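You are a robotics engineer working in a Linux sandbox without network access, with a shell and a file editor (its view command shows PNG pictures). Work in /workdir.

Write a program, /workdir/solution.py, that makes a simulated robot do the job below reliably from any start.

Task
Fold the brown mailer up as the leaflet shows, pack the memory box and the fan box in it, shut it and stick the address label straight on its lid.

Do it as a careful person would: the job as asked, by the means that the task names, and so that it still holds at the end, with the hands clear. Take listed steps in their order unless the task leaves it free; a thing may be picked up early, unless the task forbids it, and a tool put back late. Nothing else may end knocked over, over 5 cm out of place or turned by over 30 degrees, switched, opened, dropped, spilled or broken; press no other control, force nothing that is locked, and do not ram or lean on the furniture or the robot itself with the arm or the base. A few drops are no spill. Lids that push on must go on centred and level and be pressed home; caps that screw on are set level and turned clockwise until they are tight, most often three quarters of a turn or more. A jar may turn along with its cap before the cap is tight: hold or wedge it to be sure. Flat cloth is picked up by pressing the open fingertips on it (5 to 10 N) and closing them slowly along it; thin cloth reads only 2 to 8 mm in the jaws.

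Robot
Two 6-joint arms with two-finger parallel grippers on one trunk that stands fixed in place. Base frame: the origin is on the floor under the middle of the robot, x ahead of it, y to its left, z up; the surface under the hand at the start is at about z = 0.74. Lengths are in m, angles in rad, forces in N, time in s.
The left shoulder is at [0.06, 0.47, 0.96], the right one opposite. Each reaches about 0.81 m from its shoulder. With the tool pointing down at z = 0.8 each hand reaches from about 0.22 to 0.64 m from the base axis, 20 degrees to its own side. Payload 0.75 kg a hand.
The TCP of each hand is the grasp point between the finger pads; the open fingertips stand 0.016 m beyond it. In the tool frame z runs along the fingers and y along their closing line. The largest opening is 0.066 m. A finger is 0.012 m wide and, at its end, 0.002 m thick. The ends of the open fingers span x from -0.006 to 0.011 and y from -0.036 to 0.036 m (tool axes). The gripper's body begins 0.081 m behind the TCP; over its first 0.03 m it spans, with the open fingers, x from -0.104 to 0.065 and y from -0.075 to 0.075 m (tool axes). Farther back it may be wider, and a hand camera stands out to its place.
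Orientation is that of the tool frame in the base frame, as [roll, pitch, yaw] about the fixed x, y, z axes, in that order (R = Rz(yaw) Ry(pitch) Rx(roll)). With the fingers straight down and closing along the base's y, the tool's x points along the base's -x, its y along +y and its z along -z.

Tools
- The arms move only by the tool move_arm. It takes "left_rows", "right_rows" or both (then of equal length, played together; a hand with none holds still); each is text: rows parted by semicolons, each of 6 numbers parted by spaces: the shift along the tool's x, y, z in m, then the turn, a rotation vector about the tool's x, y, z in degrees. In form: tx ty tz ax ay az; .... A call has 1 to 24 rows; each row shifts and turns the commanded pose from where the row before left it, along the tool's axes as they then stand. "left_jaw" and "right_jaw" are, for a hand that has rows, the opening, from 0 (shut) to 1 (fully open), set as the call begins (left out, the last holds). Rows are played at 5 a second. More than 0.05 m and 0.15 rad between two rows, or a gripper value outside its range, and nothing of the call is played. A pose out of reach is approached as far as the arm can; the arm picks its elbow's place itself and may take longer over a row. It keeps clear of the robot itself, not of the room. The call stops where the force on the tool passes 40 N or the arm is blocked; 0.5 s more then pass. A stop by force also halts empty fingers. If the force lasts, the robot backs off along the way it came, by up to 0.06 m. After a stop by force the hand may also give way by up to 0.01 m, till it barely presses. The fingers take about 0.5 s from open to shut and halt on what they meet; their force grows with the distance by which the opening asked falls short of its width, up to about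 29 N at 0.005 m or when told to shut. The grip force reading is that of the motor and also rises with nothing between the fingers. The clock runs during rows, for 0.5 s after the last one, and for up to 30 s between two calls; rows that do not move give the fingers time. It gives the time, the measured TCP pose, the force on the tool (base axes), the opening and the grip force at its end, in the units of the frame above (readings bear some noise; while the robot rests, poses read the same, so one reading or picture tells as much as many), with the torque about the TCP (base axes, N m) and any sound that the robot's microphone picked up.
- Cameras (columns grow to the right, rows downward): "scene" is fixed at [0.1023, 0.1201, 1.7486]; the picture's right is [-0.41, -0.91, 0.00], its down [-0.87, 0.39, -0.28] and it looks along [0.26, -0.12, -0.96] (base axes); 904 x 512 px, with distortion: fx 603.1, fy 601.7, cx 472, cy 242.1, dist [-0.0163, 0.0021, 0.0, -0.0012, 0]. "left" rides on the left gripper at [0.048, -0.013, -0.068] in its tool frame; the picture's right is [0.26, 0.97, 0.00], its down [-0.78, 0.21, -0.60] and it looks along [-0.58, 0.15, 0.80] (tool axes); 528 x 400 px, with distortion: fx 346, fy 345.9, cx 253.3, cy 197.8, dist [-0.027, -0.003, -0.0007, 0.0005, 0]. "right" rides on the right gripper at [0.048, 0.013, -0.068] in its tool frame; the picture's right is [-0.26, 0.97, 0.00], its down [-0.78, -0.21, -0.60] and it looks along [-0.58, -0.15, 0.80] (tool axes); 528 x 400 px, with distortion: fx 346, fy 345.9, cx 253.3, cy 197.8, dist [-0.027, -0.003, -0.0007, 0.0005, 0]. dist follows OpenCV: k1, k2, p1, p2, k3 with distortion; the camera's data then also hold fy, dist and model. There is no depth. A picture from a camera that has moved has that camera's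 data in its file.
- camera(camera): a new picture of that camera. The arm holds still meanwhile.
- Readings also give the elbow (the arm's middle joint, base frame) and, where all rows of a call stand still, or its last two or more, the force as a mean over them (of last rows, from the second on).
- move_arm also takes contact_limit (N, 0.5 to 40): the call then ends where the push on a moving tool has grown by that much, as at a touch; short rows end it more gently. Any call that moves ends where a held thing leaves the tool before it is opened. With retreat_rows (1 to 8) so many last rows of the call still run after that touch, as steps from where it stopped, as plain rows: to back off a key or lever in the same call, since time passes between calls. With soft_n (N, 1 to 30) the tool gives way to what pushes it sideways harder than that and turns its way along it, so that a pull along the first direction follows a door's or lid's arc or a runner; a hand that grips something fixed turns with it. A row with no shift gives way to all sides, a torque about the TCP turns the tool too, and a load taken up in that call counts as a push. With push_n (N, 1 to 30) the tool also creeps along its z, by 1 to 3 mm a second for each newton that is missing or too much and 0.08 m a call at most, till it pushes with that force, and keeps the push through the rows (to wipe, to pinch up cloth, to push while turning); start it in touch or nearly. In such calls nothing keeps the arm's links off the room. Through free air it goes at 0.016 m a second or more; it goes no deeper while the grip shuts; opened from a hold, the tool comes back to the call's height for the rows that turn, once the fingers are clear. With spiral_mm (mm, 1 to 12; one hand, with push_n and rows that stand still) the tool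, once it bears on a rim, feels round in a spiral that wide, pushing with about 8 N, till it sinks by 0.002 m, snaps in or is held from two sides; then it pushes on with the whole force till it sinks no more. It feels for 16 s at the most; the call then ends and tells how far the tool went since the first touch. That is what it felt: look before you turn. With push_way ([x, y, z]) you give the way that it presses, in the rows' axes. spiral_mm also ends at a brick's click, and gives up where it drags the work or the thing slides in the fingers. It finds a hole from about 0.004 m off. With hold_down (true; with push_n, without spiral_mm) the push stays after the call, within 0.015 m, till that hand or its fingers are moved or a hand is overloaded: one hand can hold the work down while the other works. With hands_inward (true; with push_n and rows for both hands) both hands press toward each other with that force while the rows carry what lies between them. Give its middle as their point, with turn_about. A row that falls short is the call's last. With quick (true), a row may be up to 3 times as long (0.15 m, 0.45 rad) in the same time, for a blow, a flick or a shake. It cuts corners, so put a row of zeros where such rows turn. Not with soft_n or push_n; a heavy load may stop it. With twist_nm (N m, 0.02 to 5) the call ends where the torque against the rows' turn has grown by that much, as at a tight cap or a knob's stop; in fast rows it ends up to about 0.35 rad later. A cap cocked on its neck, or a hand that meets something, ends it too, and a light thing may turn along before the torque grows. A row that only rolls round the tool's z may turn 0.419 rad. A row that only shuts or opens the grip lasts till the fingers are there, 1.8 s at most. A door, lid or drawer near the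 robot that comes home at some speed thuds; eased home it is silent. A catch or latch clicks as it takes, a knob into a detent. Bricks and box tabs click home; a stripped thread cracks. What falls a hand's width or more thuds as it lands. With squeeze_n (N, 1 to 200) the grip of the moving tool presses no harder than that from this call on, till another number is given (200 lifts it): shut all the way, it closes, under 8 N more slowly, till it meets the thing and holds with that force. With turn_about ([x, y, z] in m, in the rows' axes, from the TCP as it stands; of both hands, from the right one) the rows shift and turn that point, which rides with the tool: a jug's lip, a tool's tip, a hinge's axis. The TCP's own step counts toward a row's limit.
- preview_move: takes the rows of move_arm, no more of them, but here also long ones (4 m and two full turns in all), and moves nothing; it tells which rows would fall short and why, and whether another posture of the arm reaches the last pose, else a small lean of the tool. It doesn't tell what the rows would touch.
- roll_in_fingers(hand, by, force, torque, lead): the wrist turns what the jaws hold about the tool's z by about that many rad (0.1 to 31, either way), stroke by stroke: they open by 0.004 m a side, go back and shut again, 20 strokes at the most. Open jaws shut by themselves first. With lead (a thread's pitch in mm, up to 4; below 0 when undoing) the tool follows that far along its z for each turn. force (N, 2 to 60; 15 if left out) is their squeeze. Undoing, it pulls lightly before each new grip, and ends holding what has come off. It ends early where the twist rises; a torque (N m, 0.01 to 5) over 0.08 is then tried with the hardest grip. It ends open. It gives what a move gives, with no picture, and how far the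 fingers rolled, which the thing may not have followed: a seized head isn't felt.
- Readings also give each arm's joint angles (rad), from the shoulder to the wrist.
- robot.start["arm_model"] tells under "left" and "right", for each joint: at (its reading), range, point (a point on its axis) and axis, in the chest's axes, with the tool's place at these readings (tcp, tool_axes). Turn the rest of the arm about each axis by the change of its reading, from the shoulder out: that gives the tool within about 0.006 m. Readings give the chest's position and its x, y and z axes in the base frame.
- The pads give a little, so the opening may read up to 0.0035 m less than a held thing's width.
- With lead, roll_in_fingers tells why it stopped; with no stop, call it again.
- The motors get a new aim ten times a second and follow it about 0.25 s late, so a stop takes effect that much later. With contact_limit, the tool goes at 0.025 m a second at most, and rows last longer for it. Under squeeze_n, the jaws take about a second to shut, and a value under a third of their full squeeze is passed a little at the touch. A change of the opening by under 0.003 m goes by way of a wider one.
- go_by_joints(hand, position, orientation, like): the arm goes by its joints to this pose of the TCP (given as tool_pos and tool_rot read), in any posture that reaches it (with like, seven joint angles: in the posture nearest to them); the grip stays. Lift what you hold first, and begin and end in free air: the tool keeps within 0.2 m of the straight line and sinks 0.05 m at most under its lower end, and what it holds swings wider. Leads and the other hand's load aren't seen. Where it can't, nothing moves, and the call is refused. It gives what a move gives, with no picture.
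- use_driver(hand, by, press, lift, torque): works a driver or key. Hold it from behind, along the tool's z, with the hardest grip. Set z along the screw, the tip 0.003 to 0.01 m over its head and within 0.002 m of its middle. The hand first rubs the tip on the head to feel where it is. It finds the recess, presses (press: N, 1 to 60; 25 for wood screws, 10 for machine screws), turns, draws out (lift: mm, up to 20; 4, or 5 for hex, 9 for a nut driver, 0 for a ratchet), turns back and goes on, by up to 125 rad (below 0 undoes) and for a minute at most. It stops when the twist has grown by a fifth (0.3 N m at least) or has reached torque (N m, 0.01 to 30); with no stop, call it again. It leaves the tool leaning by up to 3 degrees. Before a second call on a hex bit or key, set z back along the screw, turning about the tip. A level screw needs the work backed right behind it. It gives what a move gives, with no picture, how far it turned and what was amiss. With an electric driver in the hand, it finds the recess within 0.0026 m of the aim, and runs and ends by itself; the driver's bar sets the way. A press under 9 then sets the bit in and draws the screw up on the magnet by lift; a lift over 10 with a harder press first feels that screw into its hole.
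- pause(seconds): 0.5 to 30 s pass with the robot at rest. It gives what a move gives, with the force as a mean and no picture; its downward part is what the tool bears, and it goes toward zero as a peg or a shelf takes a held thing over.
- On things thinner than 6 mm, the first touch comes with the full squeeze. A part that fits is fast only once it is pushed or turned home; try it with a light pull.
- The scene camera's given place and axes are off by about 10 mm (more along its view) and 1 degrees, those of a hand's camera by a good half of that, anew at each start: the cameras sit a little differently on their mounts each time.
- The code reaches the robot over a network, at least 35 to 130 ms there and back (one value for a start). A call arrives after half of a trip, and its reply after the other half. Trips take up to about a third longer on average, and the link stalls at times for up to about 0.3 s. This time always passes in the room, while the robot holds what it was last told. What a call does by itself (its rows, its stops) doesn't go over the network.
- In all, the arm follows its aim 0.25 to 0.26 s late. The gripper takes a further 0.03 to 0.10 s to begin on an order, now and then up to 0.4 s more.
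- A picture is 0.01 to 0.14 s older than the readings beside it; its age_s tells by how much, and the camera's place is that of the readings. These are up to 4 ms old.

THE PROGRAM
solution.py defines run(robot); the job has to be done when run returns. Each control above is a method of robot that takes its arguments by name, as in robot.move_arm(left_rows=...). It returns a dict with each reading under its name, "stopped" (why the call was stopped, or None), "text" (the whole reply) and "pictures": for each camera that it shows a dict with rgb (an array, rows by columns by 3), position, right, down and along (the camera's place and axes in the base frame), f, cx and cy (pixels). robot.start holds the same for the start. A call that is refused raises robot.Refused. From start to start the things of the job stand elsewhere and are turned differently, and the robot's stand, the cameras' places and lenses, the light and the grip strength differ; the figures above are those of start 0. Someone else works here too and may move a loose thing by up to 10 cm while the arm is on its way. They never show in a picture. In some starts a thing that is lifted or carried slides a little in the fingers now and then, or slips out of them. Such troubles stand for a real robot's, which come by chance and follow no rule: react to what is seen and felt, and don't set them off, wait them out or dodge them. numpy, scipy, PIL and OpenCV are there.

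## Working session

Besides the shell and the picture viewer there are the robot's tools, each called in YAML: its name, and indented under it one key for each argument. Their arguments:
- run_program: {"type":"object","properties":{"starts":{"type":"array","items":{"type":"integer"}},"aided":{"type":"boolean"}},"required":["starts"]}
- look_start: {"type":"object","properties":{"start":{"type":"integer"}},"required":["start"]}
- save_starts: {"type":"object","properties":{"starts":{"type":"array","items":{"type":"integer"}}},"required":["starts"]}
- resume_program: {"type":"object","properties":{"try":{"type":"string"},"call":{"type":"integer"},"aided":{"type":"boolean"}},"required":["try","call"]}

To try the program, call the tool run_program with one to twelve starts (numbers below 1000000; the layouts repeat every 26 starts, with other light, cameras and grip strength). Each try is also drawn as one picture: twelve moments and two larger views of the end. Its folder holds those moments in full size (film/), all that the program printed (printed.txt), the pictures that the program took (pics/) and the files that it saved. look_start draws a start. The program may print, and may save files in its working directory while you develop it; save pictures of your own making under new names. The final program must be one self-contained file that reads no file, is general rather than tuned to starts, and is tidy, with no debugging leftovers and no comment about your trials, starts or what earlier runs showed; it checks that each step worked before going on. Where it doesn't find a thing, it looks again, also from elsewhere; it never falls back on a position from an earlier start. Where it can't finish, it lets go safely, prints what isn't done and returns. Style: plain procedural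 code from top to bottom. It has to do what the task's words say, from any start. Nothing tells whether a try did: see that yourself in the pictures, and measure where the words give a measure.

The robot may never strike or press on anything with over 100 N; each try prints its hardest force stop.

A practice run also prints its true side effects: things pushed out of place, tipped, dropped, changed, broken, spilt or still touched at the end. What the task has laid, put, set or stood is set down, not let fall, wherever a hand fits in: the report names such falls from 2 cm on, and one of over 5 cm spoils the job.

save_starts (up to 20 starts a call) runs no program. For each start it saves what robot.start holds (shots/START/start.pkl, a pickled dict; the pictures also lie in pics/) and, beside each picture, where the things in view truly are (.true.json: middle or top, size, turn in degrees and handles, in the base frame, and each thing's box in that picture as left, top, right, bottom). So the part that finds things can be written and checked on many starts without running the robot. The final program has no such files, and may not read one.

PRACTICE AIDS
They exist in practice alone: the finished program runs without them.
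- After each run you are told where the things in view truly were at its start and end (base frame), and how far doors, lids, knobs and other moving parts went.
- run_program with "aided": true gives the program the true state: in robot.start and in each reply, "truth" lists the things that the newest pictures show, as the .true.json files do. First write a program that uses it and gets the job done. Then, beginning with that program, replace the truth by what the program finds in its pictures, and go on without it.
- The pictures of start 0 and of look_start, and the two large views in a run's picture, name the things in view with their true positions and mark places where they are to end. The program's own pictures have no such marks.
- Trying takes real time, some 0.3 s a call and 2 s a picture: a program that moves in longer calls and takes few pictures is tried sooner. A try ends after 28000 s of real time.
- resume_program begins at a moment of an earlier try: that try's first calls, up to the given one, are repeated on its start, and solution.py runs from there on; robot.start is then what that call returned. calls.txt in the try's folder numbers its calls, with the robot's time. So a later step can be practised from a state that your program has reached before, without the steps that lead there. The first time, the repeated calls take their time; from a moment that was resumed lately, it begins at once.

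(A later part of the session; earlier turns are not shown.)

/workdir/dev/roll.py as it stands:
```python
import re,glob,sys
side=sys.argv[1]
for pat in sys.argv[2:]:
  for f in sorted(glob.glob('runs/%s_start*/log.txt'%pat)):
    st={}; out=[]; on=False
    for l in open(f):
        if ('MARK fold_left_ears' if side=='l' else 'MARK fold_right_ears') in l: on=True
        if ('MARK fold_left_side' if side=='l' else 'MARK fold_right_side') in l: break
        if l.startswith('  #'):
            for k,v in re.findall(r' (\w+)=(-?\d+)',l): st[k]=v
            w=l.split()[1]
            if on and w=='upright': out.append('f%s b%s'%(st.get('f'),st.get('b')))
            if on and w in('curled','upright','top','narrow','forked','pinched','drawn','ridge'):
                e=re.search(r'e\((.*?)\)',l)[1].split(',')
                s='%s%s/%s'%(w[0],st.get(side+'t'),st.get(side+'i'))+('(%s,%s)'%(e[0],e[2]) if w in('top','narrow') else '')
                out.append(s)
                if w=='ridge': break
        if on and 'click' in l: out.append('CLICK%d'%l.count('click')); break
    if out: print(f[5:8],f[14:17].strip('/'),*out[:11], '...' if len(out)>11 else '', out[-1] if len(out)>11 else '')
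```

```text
truly, at the start (base frame, m): brown mailer middle [0.327, 0.325, 0.741], turned -94.0 degrees; memory box middle [0.404, 0.026, 0.748], turned -175.0 degrees; brown mailer inside top [0.331, 0.324, 0.743], turned -94.0 degrees; fan box middle [0.343, -0.111, 0.751], turned 111.0 degrees; address label middle [0.437, -0.23, 0.815], turned -91.0 degrees; brown mailer back wall middle [0.417, 0.319, 0.741], turned to -0.0 degrees (shut 90.0, open 0.0); brown mailer left back ear middle [0.423, 0.434, 0.741], turned to 0.0 degrees (shut 90.0, open 0.0); brown mailer lid middle [0.506, 0.314, 0.741], turned to -0.0 degrees (shut 90.0, open 0.0); brown mailer left outer wall middle [0.335, 0.452, 0.741], turned to -0.0 degrees (shut 90.0, open 0.0); brown mailer right back ear middle [0.408, 0.204, 0.741], turned to 0.0 degrees (shut 90.0, open 0.0); brown mailer left lid wing middle [0.512, 0.421, 0.741], turned to 0.0 degrees (shut 90.0, open 0.0); brown mailer right outer wall middle [0.319, 0.197, 0.741], turned to -0.0 degrees (shut 90.0, open 0.0); brown mailer front wall middle [0.237, 0.33, 0.741], turned to -0.0 degrees (shut 90.0, open 0.0); brown mailer left wall top middle [0.337, 0.489, 0.741], turned to 0.0 degrees (shut 90.0, open 0.0); brown mailer right lid wing middle [0.499, 0.207, 0.741], turned to 0.0 degrees (shut 90.0, open 0.0); brown mailer left front ear middle [0.245, 0.445, 0.741], turned to -0.0 degrees (shut 90.0, open 0.0)
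truly, at the end (base frame, m): address label middle [0.389, 0.157, 0.809], turned -77.0 degrees; brown mailer lid middle [0.391, 0.178, 0.807], turned to 92.3 degrees (shut 90.0, open 0.0); brown mailer right wall top middle [0.409, 0.089, 0.809], turned to 93.0 degrees (shut 90.0, open 0.0); brown mailer left wall top middle [0.369, 0.265, 0.809], turned to 92.3 degrees (shut 90.0, open 0.0); brown mailer back wall middle [0.444, 0.19, 0.776], turned to 90.1 degrees (shut 90.0, open 0.0); brown mailer right lid wing middle [0.41, 0.1, 0.782], turned to 94.5 degrees (shut 90.0, open 0.0); brown mailer tuck flap middle [0.337, 0.165, 0.774], turned to 87.1 degrees (shut 90.0, open 0.0); brown mailer front wall middle [0.331, 0.164, 0.775], turned to 85.1 degrees (shut 90.0, open 0.0); brown mailer left lid wing middle [0.374, 0.256, 0.782], turned to 93.8 degrees (shut 90.0, open 0.0); brown mailer right inner wall middle [0.408, 0.093, 0.776], turned to 86.4 degrees (shut 90.0, open 0.0); brown mailer right outer wall middle [0.41, 0.086, 0.776], turned to 89.6 degrees (shut 90.0, open 0.0); brown mailer right front ear middle [0.376, 0.082, 0.776], turned to 89.5 degrees (shut 90.0, open 0.0); brown mailer left inner wall middle [0.37, 0.262, 0.776], turned to 87.1 degrees (shut 90.0, open 0.0); brown mailer left outer wall middle [0.368, 0.269, 0.776], turned to 89.6 degrees (shut 90.0, open 0.0); label feeder middle [0.463, -0.23, 0.777], turned -91.0 degrees; mailer leaflet middle [0.639, -0.085, 0.873], turned -90.0 degrees
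truly, parts that move: brown mailer back wall turns from 90 (shut) to 0 (open) degrees: -0 at the start, -0.1 to 146 on the way, 90.1 at the end; brown mailer left back ear turns from 90 (shut) to 0 (open) degrees: 0 at the start, -22.8 to 142.4 on the way, 89.5 at the end; brown mailer lid turns from 90 (shut) to 0 (open) degrees: -0 at the start, -15.6 to 92.5 on the way, 92.3 at the end; brown mailer left outer wall turns from 90 (shut) to 0 (open) degrees: -0 at the start, -0.2 to 90.4 on the way, 89.6 at the end; brown mailer right back ear turns from 90 (shut) to 0 (open) degrees: 0 at the start, -22.8 to 141.2 on the way, 89.5 at the end; brown mailer left lid wing turns from 90 (shut) to 0 (open) degrees: 0 at the start, -0.4 to 160.4 on the way, 93.8 at the end; brown mailer right outer wall turns from 90 (shut) to 0 (open) degrees: -0 at the start, -0.8 to 90.4 on the way, 89.6 at the end; brown mailer front wall turns from 90 (shut) to 0 (open) degrees: -0 at the start, -0 to 146.3 on the way, 85.1 at the end

start 228: the program ran to its end; ended at 1614 s after 821 calls; force stops 0; side effects: none; picture: runs/085_start228/film.png
truly, at the start (base frame, m): brown mailer middle [0.356, 0.236, 0.741], turned -77.0 degrees; memory box middle [0.28, -0.25, 0.748], turned -92.0 degrees; brown mailer inside top [0.36, 0.237, 0.743], turned -77.0 degrees; fan box middle [0.374, -0.142, 0.751], turned 2.0 degrees; address label middle [0.374, -0.315, 0.815], turned -100.0 degrees; brown mailer front wall middle [0.269, 0.215, 0.741], turned to 0.0 degrees (shut 90.0, open 0.0); brown mailer right front ear middle [0.296, 0.104, 0.741], turned to -0.0 degrees (shut 90.0, open 0.0); brown mailer right outer wall middle [0.386, 0.112, 0.741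], turned to -0.0 degrees (shut 90.0, open 0.0); brown mailer right wall top middle [0.394, 0.076, 0.741], turned to 0.0 degrees (shut 90.0, open 0.0); label feeder middle [0.399, -0.319, 0.777], turned -100.0 degrees; mailer leaflet middle [0.594, -0.195, 0.873], turned -89.0 degrees; brown mailer back wall middle [0.445, 0.257, 0.741], turned to -0.0 degrees (shut 90.0, open 0.0); brown mailer right back ear middle [0.47, 0.145, 0.741], turned to 0.0 degrees (shut 90.0, open 0.0); brown mailer right inner wall middle [0.403, 0.04, 0.741], turned to 0.0 degrees (shut 90.0, open 0.0); brown mailer left front ear middle [0.243, 0.328, 0.741], turned to -0.0 degrees (shut 90.0, open 0.0); brown mailer left outer wall middle [0.327, 0.36, 0.741], turned to -0.0 degrees (shut 90.0, open 0.0)
truly, at the end (base frame, m): address label middle [0.395, 0.143, 0.809], turned -74.0 degrees; brown mailer lid middle [0.391, 0.165, 0.807], turned to 91.3 degrees (shut 90.0, open 0.0); brown mailer right wall top middle [0.415, 0.078, 0.809], turned to 93.4 degrees (shut 90.0, open 0.0); label feeder middle [0.399, -0.32, 0.777], turned -100.0 degrees; brown mailer left wall top middle [0.366, 0.252, 0.809], turned to 92.6 degrees (shut 90.0, open 0.0); brown mailer right lid wing middle [0.413, 0.088, 0.782], turned to 93.6 degrees (shut 90.0, open 0.0); brown mailer tuck flap middle [0.338, 0.15, 0.774], turned to 88.2 degrees (shut 90.0, open 0.0); brown mailer front wall middle [0.333, 0.149, 0.775], turned to 85.4 degrees (shut 90.0, open 0.0); brown mailer back wall middle [0.444, 0.18, 0.776], turned to 91.1 degrees (shut 90.0, open 0.0); brown mailer right inner wall middle [0.414, 0.082, 0.776], turned to 86.0 degrees (shut 90.0, open 0.0); brown mailer right front ear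 middle [0.382, 0.069, 0.776], turned to 89.5 degrees (shut 90.0, open 0.0); brown mailer right outer wall middle [0.416, 0.075, 0.776], turned to 89.6 degrees (shut 90.0, open 0.0); brown mailer left inner wall middle [0.367, 0.248, 0.776], turned to 86.8 degrees (shut 90.0, open 0.0); brown mailer left front ear middle [0.333, 0.243, 0.776], turned to 89.5 degrees (shut 90.0, open 0.0); brown mailer left outer wall middle [0.365, 0.255, 0.776], turned to 89.6 degrees (shut 90.0, open 0.0); mailer leaflet middle [0.594, -0.195, 0.873], turned -89.0 degrees
truly, parts that move: brown mailer front wall turns from 90 (shut) to 0 (open) degrees: 0 at the start, 0 to 144.9 on the way, 85.4 at the end; brown mailer right front ear turns from 90 (shut) to 0 (open) degrees: -0 at the start, -18.9 to 149.3 on the way, 89.5 at the end; brown mailer right outer wall turns from 90 (shut) to 0 (open) degrees: -0 at the start, -1.1 to 90.4 on the way, 89.6 at the end; brown mailer right wall top turns from 90 (shut) to 0 (open) degrees: 0 at the start, -0.5 to 95 on the way, 93.4 at the end; brown mailer back wall turns from 90 (shut) to 0 (open) degrees: -0 at the start, -0.1 to 150.1 on the way, 91.1 at the end; brown mailer right back ear turns from 90 (shut) to 0 (open) degrees: 0 at the start, -36.2 to 139.5 on the way, 89.5 at the end; brown mailer right inner wall turns from 90 (shut) to 0 (open) degrees: 0 at the start, 0 to 111.8 on the way, 86 at the end; brown mailer left front ear turns from 90 (shut) to 0 (open) degrees: -0 at the start, -18.9 to 139.7 on the way, 89.5 at the end

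start 231: the program ran to its end; ended at 1853 s after 929 calls; force stops 0; side effects: none; picture: runs/085_start231/film.png
truly, at the start (base frame, m): brown mailer middle [0.391, 0.336, 0.741], turned -102.0 degrees; memory box middle [0.496, -0.046, 0.748], turned -89.0 degrees; brown mailer inside top [0.394, 0.335, 0.743], turned -102.0 degrees; fan box middle [0.394, -0.017, 0.751], turned 61.0 degrees; address label middle [0.44, -0.218, 0.815], turned -100.0 degrees; brown mailer back wall middle [0.479, 0.318, 0.741], turned to -0.0 degrees (shut 90.0, open 0.0); brown mailer right outer wall middle [0.365, 0.211, 0.741], turned to -0.0 degrees (shut 90.0, open 0.0); brown mailer front wall middle [0.302, 0.354, 0.741], turned to 0.0 degrees (shut 90.0, open 0.0); brown mailer right back ear middle [0.455, 0.205, 0.741], turned to 0.0 degrees (shut 90.0, open 0.0); brown mailer right front ear middle [0.28, 0.241, 0.741], turned to -0.0 degrees (shut 90.0, open 0.0); brown mailer right wall top middle [0.357, 0.174, 0.741], turned to 0.0 degrees (shut 90.0, open 0.0); label feeder middle [0.465, -0.223, 0.777], turned -100.0 degrees; brown mailer left outer wall middle [0.416, 0.461, 0.741], turned to -0.0 degrees (shut 90.0, open 0.0); brown mailer right inner wall middle [0.35, 0.138, 0.741], turned to 0.0 degrees (shut 90.0, open 0.0); brown mailer left back ear middle [0.501, 0.431, 0.741], turned to 0.0 degrees (shut 90.0, open 0.0); brown mailer lid middle [0.566, 0.3, 0.741], turned to -0.0 degrees (shut 90.0, open 0.0)
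truly, at the end (base frame, m): address label middle [0.347, 0.141, 0.818], turned -81.0 degrees; brown mailer lid middle [0.343, 0.163, 0.817], turned to 83.4 degrees (shut 90.0, open 0.0); brown mailer right wall top middle [0.354, 0.074, 0.809], turned to 92.4 degrees (shut 90.0, open 0.0); brown mailer tuck flap middle [0.288, 0.154, 0.793], turned to 93.8 degrees (shut 90.0, open 0.0); brown mailer right lid wing middle [0.353, 0.084, 0.792], turned to 94.5 degrees (shut 90.0, open 0.0); brown mailer left wall top middle [0.325, 0.252, 0.809], turned to 91.9 degrees (shut 90.0, open 0.0); brown mailer back wall middle [0.396, 0.172, 0.776], turned to 89.0 degrees (shut 90.0, open 0.0); brown mailer front wall middle [0.282, 0.153, 0.775], turned to 85.7 degrees (shut 90.0, open 0.0); brown mailer right inner wall middle [0.354, 0.078, 0.776], turned to 87.0 degrees (shut 90.0, open 0.0); brown mailer right outer wall middle [0.355, 0.071, 0.776], turned to 89.6 degrees (shut 90.0, open 0.0); brown mailer right front ear middle [0.321, 0.068, 0.776], turned to 89.5 degrees (shut 90.0, open 0.0); brown mailer left outer wall middle [0.325, 0.255, 0.776], turned to 89.6 degrees (shut 90.0, open 0.0); brown mailer left front ear middle [0.292, 0.246, 0.776], turned to 89.5 degrees (shut 90.0, open 0.0); label feeder middle [0.466, -0.222, 0.777], turned -100.0 degrees; mailer leaflet middle [0.667, -0.082, 0.873], turned -89.0 degrees
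truly, parts that move: brown mailer back wall turns from 90 (shut) to 0 (open) degrees: -0 at the start, -0.1 to 150.5 on the way, 89 at the end; brown mailer right outer wall turns from 90 (shut) to 0 (open) degrees: -0 at the start, -0.8 to 90.4 on the way, 89.6 at the end; brown mailer front wall turns from 90 (shut) to 0 (open) degrees: 0 at the start, 0 to 146.8 on the way, 85.7 at the end; brown mailer right back ear turns from 90 (shut) to 0 (open) degrees: 0 at the start, -23.6 to 146 on the way, 89.5 at the end; brown mailer right front ear turns from 90 (shut) to 0 (open) degrees: -0 at the start, -23.8 to 147 on the way, 89.5 at the end; brown mailer right wall top turns from 90 (shut) to 0 (open) degrees: 0 at the start, -0.5 to 99.3 on the way, 92.4 at the end; brown mailer left outer wall turns from 90 (shut) to 0 (open) degrees: -0 at the start, -0.6 to 90.4 on the way, 89.6 at the end; brown mailer right inner wall turns from 90 (shut) to 0 (open) degrees: 0 at the start, 0 to 112.4 on the way, 87 at the end
FAILED finish

start 205: the program ran to its end; ended at 1583 s after 827 calls; force stops 0; side effects: none; picture: runs/085_start205/film.png
truly, at the start (base frame, m): brown mailer middle [0.391, 0.336, 0.741], turned -102.0 degrees; memory box middle [0.496, -0.046, 0.748], turned -89.0 degrees; brown mailer inside top [0.394, 0.335, 0.743], turned -102.0 degrees; fan box middle [0.394, -0.017, 0.751], turned 61.0 degrees; address label middle [0.44, -0.218, 0.815], turned -100.0 degrees; brown mailer right outer wall middle [0.365, 0.211, 0.741], turned to -0.0 degrees (shut 90.0, open 0.0); brown mailer right wall top middle [0.357, 0.174, 0.741], turned to 0.0 degrees (shut 90.0, open 0.0); brown mailer right front ear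 middle [0.28, 0.241, 0.741], turned to -0.0 degrees (shut 90.0, open 0.0); brown mailer right inner wall middle [0.35, 0.138, 0.741], turned to 0.0 degrees (shut 90.0, open 0.0); brown mailer right back ear middle [0.455, 0.205, 0.741], turned to 0.0 degrees (shut 90.0, open 0.0); brown mailer front wall middle [0.302, 0.354, 0.741], turned to 0.0 degrees (shut 90.0, open 0.0); brown mailer back wall middle [0.479, 0.318, 0.741], turned to -0.0 degrees (shut 90.0, open 0.0); brown mailer right lid wing middle [0.545, 0.195, 0.741], turned to 0.0 degrees (shut 90.0, open 0.0); brown mailer lid middle [0.566, 0.3, 0.741], turned to -0.0 degrees (shut 90.0, open 0.0); brown mailer left front ear middle [0.326, 0.466, 0.741], turned to -0.0 degrees (shut 90.0, open 0.0); brown mailer left outer wall middle [0.416, 0.461, 0.741], turned to -0.0 degrees (shut 90.0, open 0.0)
truly, at the end (base frame, m): address label middle [0.395, 0.142, 0.809], turned -73.0 degrees; brown mailer lid middle [0.392, 0.165, 0.807], turned to 93.3 degrees (shut 90.0, open 0.0); brown mailer right wall top middle [0.415, 0.077, 0.809], turned to 91.2 degrees (shut 90.0, open 0.0); brown mailer left wall top middle [0.364, 0.25, 0.809], turned to 92.5 degrees (shut 90.0, open 0.0); brown mailer right lid wing middle [0.416, 0.088, 0.782], turned to 94.1 degrees (shut 90.0, open 0.0); brown mailer tuck flap middle [0.339, 0.149, 0.774], turned to 86.0 degrees (shut 90.0, open 0.0); brown mailer front wall middle [0.332, 0.147, 0.775], turned to 85.4 degrees (shut 90.0, open 0.0); brown mailer right inner wall middle [0.414, 0.081, 0.776], turned to 88.1 degrees (shut 90.0, open 0.0); brown mailer right front ear middle [0.382, 0.068, 0.776], turned to 89.5 degrees (shut 90.0, open 0.0); brown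 mailer back wall middle [0.444, 0.18, 0.776], turned to 89.1 degrees (shut 90.0, open 0.0); brown mailer right outer wall middle [0.416, 0.074, 0.776], turned to 89.6 degrees (shut 90.0, open 0.0); brown mailer left lid wing middle [0.37, 0.242, 0.782], turned to 94.6 degrees (shut 90.0, open 0.0); brown mailer left inner wall middle [0.365, 0.247, 0.776], turned to 86.8 degrees (shut 90.0, open 0.0); brown mailer left front ear middle [0.331, 0.241, 0.776], turned to 89.5 degrees (shut 90.0, open 0.0); brown mailer left outer wall middle [0.363, 0.254, 0.776], turned to 89.6 degrees (shut 90.0, open 0.0); label feeder middle [0.465, -0.223, 0.777], turned -100.0 degrees
truly, parts that move: brown mailer right outer wall turns from 90 (shut) to 0 (open) degrees: -0 at the start, -0.7 to 90.4 on the way, 89.6 at the end; brown mailer right wall top turns from 90 (shut) to 0 (open) degrees: 0 at the start, -0.5 to 99 on the way, 91.2 at the end; brown mailer right front ear turns from 90 (shut) to 0 (open) degrees: -0 at the start, -24.6 to 150.2 on the way, 89.5 at the end; brown mailer right inner wall turns from 90 (shut) to 0 (open) degrees: 0 at the start, 0 to 109.2 on the way, 88.1 at the end; brown mailer right back ear turns from 90 (shut) to 0 (open) degrees: 0 at the start, -25.1 to 145.9 on the way, 89.5 at the end; brown mailer front wall turns from 90 (shut) to 0 (open) degrees: 0 at the start, 0 to 147 on the way, 85.4 at the end; brown mailer back wall turns from 90 (shut) to 0 (open) degrees: -0 at the start, -0.1 to 151.2 on the way, 89.1 at the end; brown mailer right lid wing turns from 90 (shut) to 0 (open) degrees: 0 at the start, -1.7 to 160.9 on the way, 94.1 at the end
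```

```bash
cd /workdir; dev/s 085 | cut -c1-300; python3 dev/roll.py l 085 | cut -c1-200
```

```text
085_start168 fm:76 ft:10 mr:2 ff:55 fb:67 fle:50 fls:67 BAD#375 fre:60 frs:49 frw:24 p:136 s:107 ptl:15 sl:92 f:20
085_start181 fm:72 ft:10 mr:2 ff:55 fb:66 fle:50 fls:70 fre:53 frs:47 frw:22 p:148 s:107 ptl:14 sl:96 f:15
085_start197 fm:75 ft:20 mr:26 ff:55 fb:68 fle:52 fls:67 fre:59 frs:50 frw:23 [no hand reaches fan box] p:154 BAD#744 s:96 ptl:13 sl:95 f:15
085_start202 fm:71 ft:33 mr:2 ff:57 BAD#232 BAD#238 fb:76 BAD#251 BAD#286 fle:48 BAD#310 BAD#325 BAD#352 fls:66 BAD#369 fre:49 frs:48 frw:14 p:144 BAD#709 s:102 ptl:15 sl:96 f:15
085_start205 fm:78 ft:10 mr:2 ff:58 fb:77 fle:49 fls:66 fre:53 frs:48 frw:22 p:129 s:108 ptl:15 sl:97 f:15
085_start210 fm:80 ft:10 mr:24 ff:46 fb:77 fle:50 BAD#357 fls:71 fre:50 frs:56 frw:22 [fan box slipped in fingers] p:193 BAD#794 s:116 ptl:15 sl:94 BAD#915 BAD#921 BAD#927 f:27
085_start213 fm:84 ft:10 mr:2 ff:61 fb:67 fle:49 fls:65 fre:52 frs:50 frw:23 p:164 BAD#725 s:99 ptl:14 sl:95 f:15
085_start218 fm:82 ft:10 mr:40 ff:60 fb:67 fle:50 fls:66 fre:51 frs:51 frw:23 p:92 s:101 ptl:15 sl:95 f:15
085_start219 fm:72 ft:10 mr:23 ff:58 fb:65 fle:51 fls:66 fre:56 frs:51 frw:23 p:92 BAD#670 s:104 ptl:13 sl:96 f:15
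085_start221 fm:80 ft:10 mr:2 ff:56 fb:69 fle:50 fls:65 fre:51 frs:50 frw:22 p:177 s:108 ptl:15 sl:97 f:15
085_start228 fm:78 ft:10 mr:2 ff:56 fb:66 fle:48 fls:65 fre:51 frs:48 frw:23 [fan box is not where it was] p:148 s:104 ptl:14 sl:93 f:15
085_start231 fm:81 ft:10 mr:2 ff:56 fb:66 fle:47 fls:65 fre:51 frs:50 frw:28 p:120 BAD#686 BAD#692 BAD#715 BAD#728 s:184 ptl:14 sl:97 <run_path>.Failed: the lid does not stay down
085 168 c51/17 f82 b90 u31/29 t70/49(3,2) n96/49(-2,-4) f96/49 p70/110 CLICK2  
085 181 c54/12 f82 b86 u32/28 t72/48(0,3) n81/26(-8,1) f85/68 p69/111 d78/102 p78/102 CLICK2  
085 197 c53/16 f86 b90 u33/28 t74/47(2,2) n92/25(-8,-1) f97/51 p77/93 CLICK2  
085 202 c55/12 f83 b84 u33/27 t70/46(1,4) n86/27(-6,-0) f86/65 p69/111 CLICK2  
085 205 c63/7 f84 b90 u35/20 t78/40(2,3) n98/23(-5,-0) f98/51 p71/109 CLICK2  
085 210 c60/7 f83 b90 u39/24 t78/45(2,1) n99/25(-5,-1) f99/51 p70/110 CLICK2  
085 213 c50/20 f83 b86 u30/29 t70/49(1,2) n86/30(-7,-1) f86/65 p69/111 CLICK2  
085 218 c58/6 f83 b85 u35/23 t80/41(1,2) n94/25(-6,0) f94/53 p71/109 CLICK2  
085 219 c55/14 f84 b87 u34/27 t76/47(0,1) n95/28(-6,-2) f95/57 p71/109 CLICK2  
085 221 c55/15 f84 b86 u34/28 t79/46(1,1) n96/29(-5,-1) f96/56 p70/110 CLICK2  
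085 228 c55/13 f82 b86 u33/27 t72/46(1,3) n85/28(-7,0) f92/60 p69/111 CLICK2  
085 231 c53/13 f83 b90 u29/27 t72/47(0,3) n97/37(-4,-1) f97/53 p70/110 CLICK2  
```

```bash
cd /workdir; awk '/MARK fold_right_wing/{p=1} p' runs/085_start231/log.txt | cut -c1-190 | head -130
```

```text
MARK fold_right_wing 456 clock 995 cpu 44 pics 62
#475 look 0.88 0.8s moved (0.8,-1.1,0.3) err (-0.0,0.9,0.7)t0 
  #478 seen fan box 0.91 (394.8,-18.1,61.0) err (0.7,-1.2,0.4) z11 t0
  #481 seen fan box 0.25 off(-2.0,0.0,2.0) err (-1.3,-1.2,2.4) z11 t0
  #491 took fan box l(378,-183,8)e(2,-0,1)F(8,3,3)w50.0 rw=95
  #495 seen fan box 0.11 off(-6.0,-4.0,2.0) err (-3.7,-4.2,1.7) z94 t9
  #500 set fan box l(1,-1,20)e(2,1,0)F(-1,-1,6)w50.0 M(-1,-4,0)t0
#509 look 0.89 0.8s moved (-1.7,-5.0,0.8) err (-0.0,0.7,0.5)t0 
  #513 seen fan box 0.93 (444.9,396.7,110.3) err (-0.1,-0.6,0.7) z14 t0
  #517 seen memory box 0.85 (495.0,-49.0,-89.5) err (1.2,-0.2,-0.1) z8 t0
  #520 seen memory box 0.55 off(0.0,0.0,-0.0) err (1.2,-0.2,-0.1) z8 t0
  #528 took memory box r(439,-101,5)e(-1,-0,-2)F(4,-8,3)w44.3
  #535 set memory box r(303,-245,6)e(2,2,-2)F(1,-0,4)w44.3
  #541 seen memory box 0.73 (315.0,29.0,-90.5) err (0.5,1.3,-0.1) z8 t0
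  #544 seen memory box 0.35 off(-6.0,-0.0,0.0) err (-5.5,1.3,-0.1) z8 t0
  #552 took memory box l(306,-244,7)e(0,-3,-1)F(-6,-2,3)w44.0
  #556 seen memory box 0.33 off(2.0,0.0,0.0) err (2.1,-0.3,-0.7) z94 t9
  #562 set memory box l(2,-2,41)e(2,-1,-0)F(1,1,3)w44.0
#572 look 0.84 0.4s moved (-0.2,0.5,-0.1) err (-0.2,1.2,0.4)t0 
  #575 seen memory box 0.72 (438.7,399.5,-69.4) err (-1.0,-0.3,0.0) z33 t0
MARK pack 576 clock 1185 cpu 49 pics 78
#588 look 0.75 0.3s moved (-1.4,0.0,0.4) err (-0.4,1.0,-0.1)t0 
  #595 held r(81,-9,74)e(0,1,-1)F(-3,0,20)w59.7 rt=95 ri=85
left wing ease 26 -30
  #599 left wing bent l(-97,32,139)e(1,-2,-3)F(-1,6,-6)w1.9 lw=64
  #606 left wing l(-35,56,126)e(2,-2,-2)F(-1,1,2)w20.4 lw=160
#617 look 0.82 0.7s moved (1.3,-3.3,1.5) err (0.6,0.6,0.3)t0 lw=92 
tuck ease 10 -45
  #623 tuck bent l(-55,30,176)e(1,-0,1)F(0,-3,7)w1.7 t=99 lw=91
#635 look 0.82 0.7s moved (1.3,2.3,-0.6) err (0.9,1.8,0.7)t0 t=58/58 
  #642 held r(91,-10,74)e(2,1,-3)F(-1,0,20)w60.3 t=58
#648 look 0.78 0.3s moved (-0.7,-3.0,-0.4) err (0.2,-1.2,0.3)t0 
  #650 (10,75,33) l(-21,34,180)e(-1,2,2)F(3,9,1)w49.8 l=12 t=73
  #651 (16,92,36) l(-21,21,164)e(-1,2,3)F(3,8,2)w50.2 t=90
  #652 (28,104,42) l(-20,1,142)e(-0,1,4)F(2,6,4)w50.1 l=27 t=102
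  !! 655 {'stopped': 'stopped in row 1 (left hand): the held thing left the tool; the commanded pose is now the measured one'}
  #657 (45,112,42) l(-19,-10,115)e(3,4,7)F(0,-1,4)w48.2 M(-1,-9,1)t0 l=33 t=127
  #662 (55,113,42) l(-18,-16,103)e(9,11,14)F(4,4,10)w51.7 M(-2,-24,1)t0 b=91 l=29
  !! 663 {'stopped': 'stopped in row 4 (left hand): the held thing left the tool; the commanded pose is now the measured one'}
  !! 664 {'stopped': 'stopped in row 3 (left hand): the held thing left the tool; the commanded pose is now the measured one'}
  !! 665 {'stopped': 'stopped in row 3 (left hand): the held thing left the tool; the commanded pose is now the measured one'}
  #670 (65,109,42) l(-18,-22,90)e(6,16,15)F(2,7,10)w52.2 M(-5,-36,3)t0 t=110
  !! 671 {'stopped': 'stopped in row 4 (left hand): the held thing left the tool; the commanded pose is now the measured one'}
  #672 on lid l(-19,-28,92)e(1,1,2)F(-5,-5,3)w50.4 M(-4,-55,2)t0 l=9 t=87
  #674 down l(-17,-17,91)e(3,18,16)F(-0,4,28)w50.3 M(-3,-60,1)t0 l=-15 t=104
#686 look 0.32 1.1s moved (-6.0,-6.3,-0.4) err (-1.8,70.3,-0.1)t0 b=83/91 l=42/1 t=30/73 rw=90/95 BAD
#692 look 0.35 6.3s moved (-4.5,-68.7,0.1) err (-0.0,7.9,0.4)t0 l=5/1 t=69/73 rw=90/95 BAD
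#698 look 0.75 6.6s moved (-3.6,-76.6,0.3) err (0.9,0.0,0.6)t0 l=6/1 t=69/73 rw=90/95 
#715 look 0.77 0.7s moved (-1.2,2.9,-1.5) err (0.0,0.9,-0.1)t0 b=84/91 l=11/-1 t=69/81 rw=90/95 BAD
  #722 held r(90,-11,74)e(1,-0,-2)F(-5,2,20)w59.8 l=-1 t=81
#728 look 0.75 0.3s moved (-0.1,-0.2,-0.0) err (0.9,0.8,-0.1)t0 b=82/91 l=14/-1 t=69/81 rw=90/95 BAD
  #731 (10,75,33) l(-20,33,178)e(0,1,0)F(3,10,-0)w50.0 t=85
  #732 (16,92,36) l(-20,20,163)e(0,1,2)F(3,10,1)w50.0 l=8 t=97
  #733 (28,104,42) l(-19,4,141)e(1,3,3)F(2,8,1)w49.9 l=20 t=110
  #736 (45,112,42) l(-18,-10,115)e(3,4,6)F(4,6,4)w50.3 l=38 t=118
  #740 (55,113,42) l(-20,-19,99)e(2,3,4)F(3,4,-0)w50.2 M(-2,-4,2)t0 l=50 t=121
  #743 (65,109,42) l(-20,-23,87)e(0,5,1)F(3,6,1)w50.4 M(-2,-5,2)t0 l=59
  #744 on lid l(-20,-27,92)e(0,2,2)F(-3,-7,5)w50.1 M(-3,-6,3)t0 t=117
  !! 745 {'stopped': 'stopped in row 1 (left hand): the held thing left the tool; the commanded pose is now the measured one'}
  #747 down l(-19,-30,75)e(1,4,1)F(1,1,5)w49.7 M(-2,-5,3)t0 l=92 t=87
#759 look 0.89 1.0s moved (-2.6,-5.2,3.0) err (0.6,1.0,-0.1)t0 l=80/80 t=90/95 rw=90/94 
MARK shut 760 clock 1542 cpu 72 pics 98
#773 look 0.87 0.7s moved (-2.9,-3.9,-4.3) err (0.0,0.6,0.1)t0 l=88/79 t=90/96 rw=90/94 
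MARK push_to_labelling 774 clock 1570 cpu 73 pics 100
  #778 shut l(0,-41,68)e(1,1,2)F(-0,-1,11)w0.1 b=88
  #783 seen feeder 0.82 (437.8,-220.8,-100.5) err (1.4,0.1,-0.1) z75 t0
peel 119.99999999999999 55 36 10
  #796 label gripped r(375,-101,90)e(1,2,3)F(4,-3,9)w3.4 l=82 t=94
  #806 seen label 0.59 off(-4.0,10.0,1.0) err (0.5,0.7,-0.0) z115 t34
  #811 hover r(24,-37,136)e(-1,-2,-0)F(-3,1,1)w0.4 label(20.2,7.1,-0.0)z109 t34
  #812 laid r(24,-48,81)e(-2,0,2)F(8,-6,6)w0.4 M(-4,-4,-0)t0 l=94 t=85 label(22.7,5.2,-1.0)z76 t3
  #818 let go l(21,20,72)e(2,0,3)F(1,2,12)w0.0 r(24,-73,121)e(-2,-0,-1)F(-7,4,-7)w14.4 M(-4,-4,-0)t0 label(23.4,4.0,-1.0)z70 t2
  #846 dabbed l(19,-47,79)e(-1,-1,-1)F(-1,-0,-5)w0.0 M(-6,-18,-5)t0 l=88 t=90 label(23.5,3.8,-0.0)z75 t4
  #858 dabbed l(-6,-47,80)e(-0,-1,0)F(1,2,-5)w0.0 M(-6,-29,-3)t0 label(22.9,4.2,-0.0)z76 t5
  #870 dabbed l(45,-46,80)e(-1,-0,-0)F(1,1,-5)w0.0 M(-6,-43,-8)t0 label(22.9,3.1,-1.0)z77 t6
MARK stick_label 871 clock 1721 cpu 74 pics 102
  #875 shut l(3,-40,71)e(3,2,5)F(-2,-1,19)w0.0 M(-5,-42,-8)t0 l=94 t=86 label(22.9,3.1,-1.0)z69 t2
#882 look 0.70 0.8s moved (-6.2,-41.5,-8.8) err (-0.0,1.3,0.3)t0 l=83/83 t=90/94 rw=90/94 
#889 look 0.71 5.8s moved (-6.0,-41.9,-8.7) err (0.3,0.9,0.4)t0 l=82/83 t=90/94 rw=90/94 
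  #892 seen label 0.92 off(3.0,3.8,-1.0) err (-0.1,0.4,-0.6) z79 t8
  #896 shut l(3,-42,69)e(4,-0,3)F(0,0,14)w0.0 lt=92 label(22.7,2.1,-1.0)z69 t2
#903 look 0.76 0.4s moved (0.3,-0.6,0.1) err (0.6,0.3,0.5)t0 t=89/94 rw=90/94 
  #906 seen label 0.90 off(3.0,5.8,-1.0) err (0.3,2.8,-0.5) z79 t8
  #911 shut l(3,-43,69)e(4,-1,3)F(-2,-1,14)w0.0 label(23.7,2.3,-0.0)z69 t2
#919 look 0.68 0.4s moved (0.2,-0.7,0.0) err (0.8,-0.3,0.5)t0 rw=90/94 
#925 look 0.73 5.3s moved (0.0,-0.5,-0.0) err (0.6,-0.1,0.5)t0 l=83/83 rw=90/94 
  #928 seen label 0.94 off(4.0,4.8,-0.5) err (1.4,1.4,-0.0) z78 t8
         ~~~~^^
  File "solution.py", line 2266, in finish
    raise Failed('the lid does not stay down')
<run_path>.Failed: the lid does not stay down
```

```bash
cd /workdir; cat dev/part_7shut.py
```

```text
# ---------------------------------------------------------------- packing

LEAN = 9


def in_tray(name):
    """The boxes lie one on the other in the middle, where the wings and the tuck flap pass them."""
    return mailer['pose'] @ shift(-1, -4, 3 + (name != now['lower box']) * SHAPES[now['lower box']][:, 2].max())


def overhang(name):
    """How far a box reaches out of the room that is meant for it."""
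    return (np.abs(apply(inv(in_tray(name)) @ things[name], SHAPES[name])[:, :2] - (0, 5)) - (73, 39)).max()


def fetch(name):
    """Brings a box to where the left hand can take it for packing, or at least nearer to that."""
    def nearer(place):
        return apart(place, MIDDLE) < apart(things[name], MIDDLE) - 50

    for suits, hand in product((lambda place: packing_hold(name, place) is not None, nearer), (R, L)):
        if shift_box(hand, name, suits):
            return
    raise Failed('no hand reaches the ' + name)


def lower_in(name, hold):
    """The hand comes down ahead of the folded wing and leans away from the upright lid."""
    end = turn(UP, 0 if hold[0, 0] > 0 else 180)
    place = above(in_tray(name), 4) @ turn((1, 0, 0), LEAN, (0, -24, 0))
    bring_box(L, name, SLANTS[0], hold, place @ shift(0, -12, 92 - place[2, 3]) @ end, exactly=True)
    move(L, place @ shift(0, 0, 70 - place[2, 3]) @ end @ hold, step=8)
    set_down(L, name, hold, place @ end)
    move(L, behind(aim(L), 35))
    note(name, in_tray(name) @ end)


def straighten(name):
    hold = turn((1, 0, 0), LEAN) @ tool((0, 0, 9), 0)
    T = min(things[name], things[name] @ turn(UP, 180), key=lambda pose: askew(pose, mailer['pose'])) @ hold
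    travel(L, behind(T, 80), np.ptp(SHAPES[name][:, 1]) + 11)
    move(L, T, step=10)
    grip(L, 0)
    settle(L, above(in_tray(name) @ inv(T @ inv(hold)) @ where(L), 4))
    grip(L, width(L) + 8)
    move(L, behind(aim(L), 80), step=15)
    note(name, in_tray(name) @ hold @ inv(T) @ things[name])


def pack():
    bring_tray(PACKING)
    order = sorted(BOXES, key=lambda name: packing_hold(name, things[name]) is None)
    now['lower box'] = order[0]
    for name in order:
        while overhang(name) > 0:
            if overhang(name) >= 30:
                bring_tray(PACKING)
            with attempt():
                if overhang(name) < 30:
                    straighten(name)
                elif packing_hold(name, things[name]) is None:
                    fetch(name)
                    continue
                elif locate(L, name) and (hold := packing_hold(name, things[name])) is not None:
                    lower_in(name, hold)
            look()
            locate(L, name)
        del obstacles[name]


# ---------------------------------------------------------------- shutting the lid

def bend(name, holds, angle, seconds):
    """Takes a flap of the upright lid between the pads, in the best of these ways, and turns it about its crease."""
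    def poses(hold, first, last):
        return [mailer['pose'] @ T for T in folding(name, hold, {**creases, name: first}, {name: last})]

    hold = max(holds, key=lambda hold: ease(L, poses(hold, 0, angle)[::3], 3, [name]))
    log(name, 'ease %.0f' % ease(L, poses(hold, 0, angle)[::3], 3, [name]), '%.0f' % heading(hold[:, 2]))
    path, rest = poses(hold, creases[name], angle), 0.64 * (angle - 10)
    travel(L, behind(path[0], 55), 40, path)
    move(L, path[0], step=12)
    grip(L, 0)
    move(L, *path)
    tell(name + ' bent', [L])
    wait(seconds)
    move(L, *poses(hold, angle, rest))
    grip(L, 16)
    move(L, behind(aim(L), 55))
    creases[name] = rest


def crease_wing(side):
    """One open finger pushes the wing round; then the jaws pinch it against the lid."""
    def at(u, v):
        toward = 90 + s * np.interp(u, (70, 125), (90, 120))
        tilt = np.interp(u, (45, 125), (62, 40 if side == L else 70))
        return lid @ tool((s * u, v, 128), toward, tilt, toward) @ shift(0, s * 33, 0)

    s, name = SIDE[side], side + ' wing'
    lid = placed('lid') @ inv(panel({**FLAT, 'back': 90}, 'lid'))
    path = [at(82 + 46 * cos(a) + 4 * sin(a), 56.5 - 46 * sin(a) + 6 * cos(a))
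            for a in np.linspace(min(creases[name], 90) - 20, 90, 11)] + [at(u, 14.5) for u in (70, 55, 37)]
    travel(L, behind(path[0], 40), 66, path)
    move(L, *path, step=12)
    grip(L, 20)
    tell(name, [L])
    wait(8)
    move(L, at(50, 14.5), step=5)
    grip(L, 66)
    move(L, behind(aim(L), 85), step=10)
    creases[name] = 95


def fold_wing(side, held):
    """The fresh crease is broken in the grip, as a push hard enough for that would turn the tray."""
    s, name = SIDE[side], side + ' wing'
    with attempt(name):
        hold_down(held)
        if creases[name] < 20:
            bend(name, [bite(s * 120, 194, -90 - s * slant, up) for slant in (20, 40, 60) for up in (1, -1)], 65, 1)
        crease_wing(side)


def fold_right_wing():
    while creases['right wing'] < 88:
        turn_right_side_out()
        fold_wing(R, ON_LEFT_WALL)


def hold_beside_lid():
    """The right fingers have to bear on the wall and yet stay out of the wing's way."""
    for _ in range(3):
        let_up()
        hold_down(BY_RIGHT_WALL)
        look()
        if abs(apply(inv(mailer['pose']), where(R)[:3, 3])[0] - BY_RIGHT_WALL[0]) < 3.5:
            return
    raise Failed('the right hand does not come to lie on the wall')


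FORK = 50
SHUT = dict.fromkeys(('back', 'lid', 'tuck', 'left wing', 'right wing'), 90.)


def on_tuck(lid, tuck, reach):
    tip = apply(panel({**creases, 'back': 88, 'lid': lid + 2, 'tuck': tuck}, 'tuck'), (-20, 234 + reach, 0))
    lean = max(-10, lid - np.degrees(np.arccos((reach * sin(tuck) + 2) / FORK)))
    return mailer['pose'] @ tool(tip, 180, lean, 90) @ shift(0, FORK / 2, 0)


def on_lid(lid, lean):
    tip = apply(panel({**creases, 'back': 90, 'lid': lid}, 'lid'), (-20, 191, 0))
    return mailer['pose'] @ tool(tip, 180, lean, 90) @ shift(0, -FORK / 2, 0)


def lid_angle():
    return creases['lid'] + creases['back'] - 90


def lower_lid():
    """The open fingers straddle the fold: one keeps the tuck flap bent in while the other presses the lid down."""
    stages = np.maximum([(-20, creases['tuck'] - 8, 33), (10, 75, 33), (16, 92, 36), (28, 104, 42), (45, 112, 42),
                         (55, 113, 42), (65, 109, 42)], (lid_angle(), 0, 0))
    travel(L, above(on_tuck(*stages[0]), 30), FORK, [on_tuck(*stage) for stage in stages])
    for first, last in zip(stages, stages[1:]):
        move(L, *[on_tuck(*stage) for stage in np.linspace(first, last, 6)], step=12)
        if apart(where(L), on_tuck(*last)) > 17:
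            raise Failed('the lid sticks')
        if last[0] > 40:
            settle(L, on_tuck(*last), 3)
        tell(fmt(last), [L])
    move(L, on_lid(68, 14), step=3, angle=3)
    tell('on lid', [L])


def press_lid():
    """Until the lid has been seen to stay down, the hands keep out of all the room where it can swing."""
    move(L, on_lid(80, 0), on_lid(91, -10), step=3, angle=3)
    bear(L, 8)
    tell('down', [L])
    wait(8)
    let_up()
    move(L, above(aim(L), 40), step=5, press=0 * UP)
    move(L, above(aim(L), 95), step=12)
    obstacles['swing'] = hull(apply(mailer['pose'], solid(oblong(-85, 85, -60, 60), 0, 180)))
    creases.update(SHUT)


def is_shut():
    return lid_angle() > 74


def shut():
    while not is_shut():
        if lid_angle() < 25:
            fold_right_wing()
            if creases['left wing'] < 20 or apart(mailer['pose'], off_edge(*SHUTTING)) > 45:
                bring_tray(off_edge(*SHUTTING))
        if creases['left wing'] < 88:
            fold_wing(L, ON_RIGHT_WALL)
        elif creases['tuck'] < 45 and lid_angle() < 25:
            with attempt('tuck'):
                hold_down(ON_RIGHT_WALL)
                bend('tuck', [bite(-56, 277, toward, up) for toward in (-20, -32, -45) for up in (1, -1)], 100, 7)
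        else:
            with attempt('lid', 'tuck'):
                if lid_angle() < 62:
                    hold_beside_lid()
                    lower_lid()
                else:
                    travel(L, above(on_lid(62, 14), 15), FORK)
                press_lid()
            obstacles.pop('swing', None)
    creases.update(SHUT)
```

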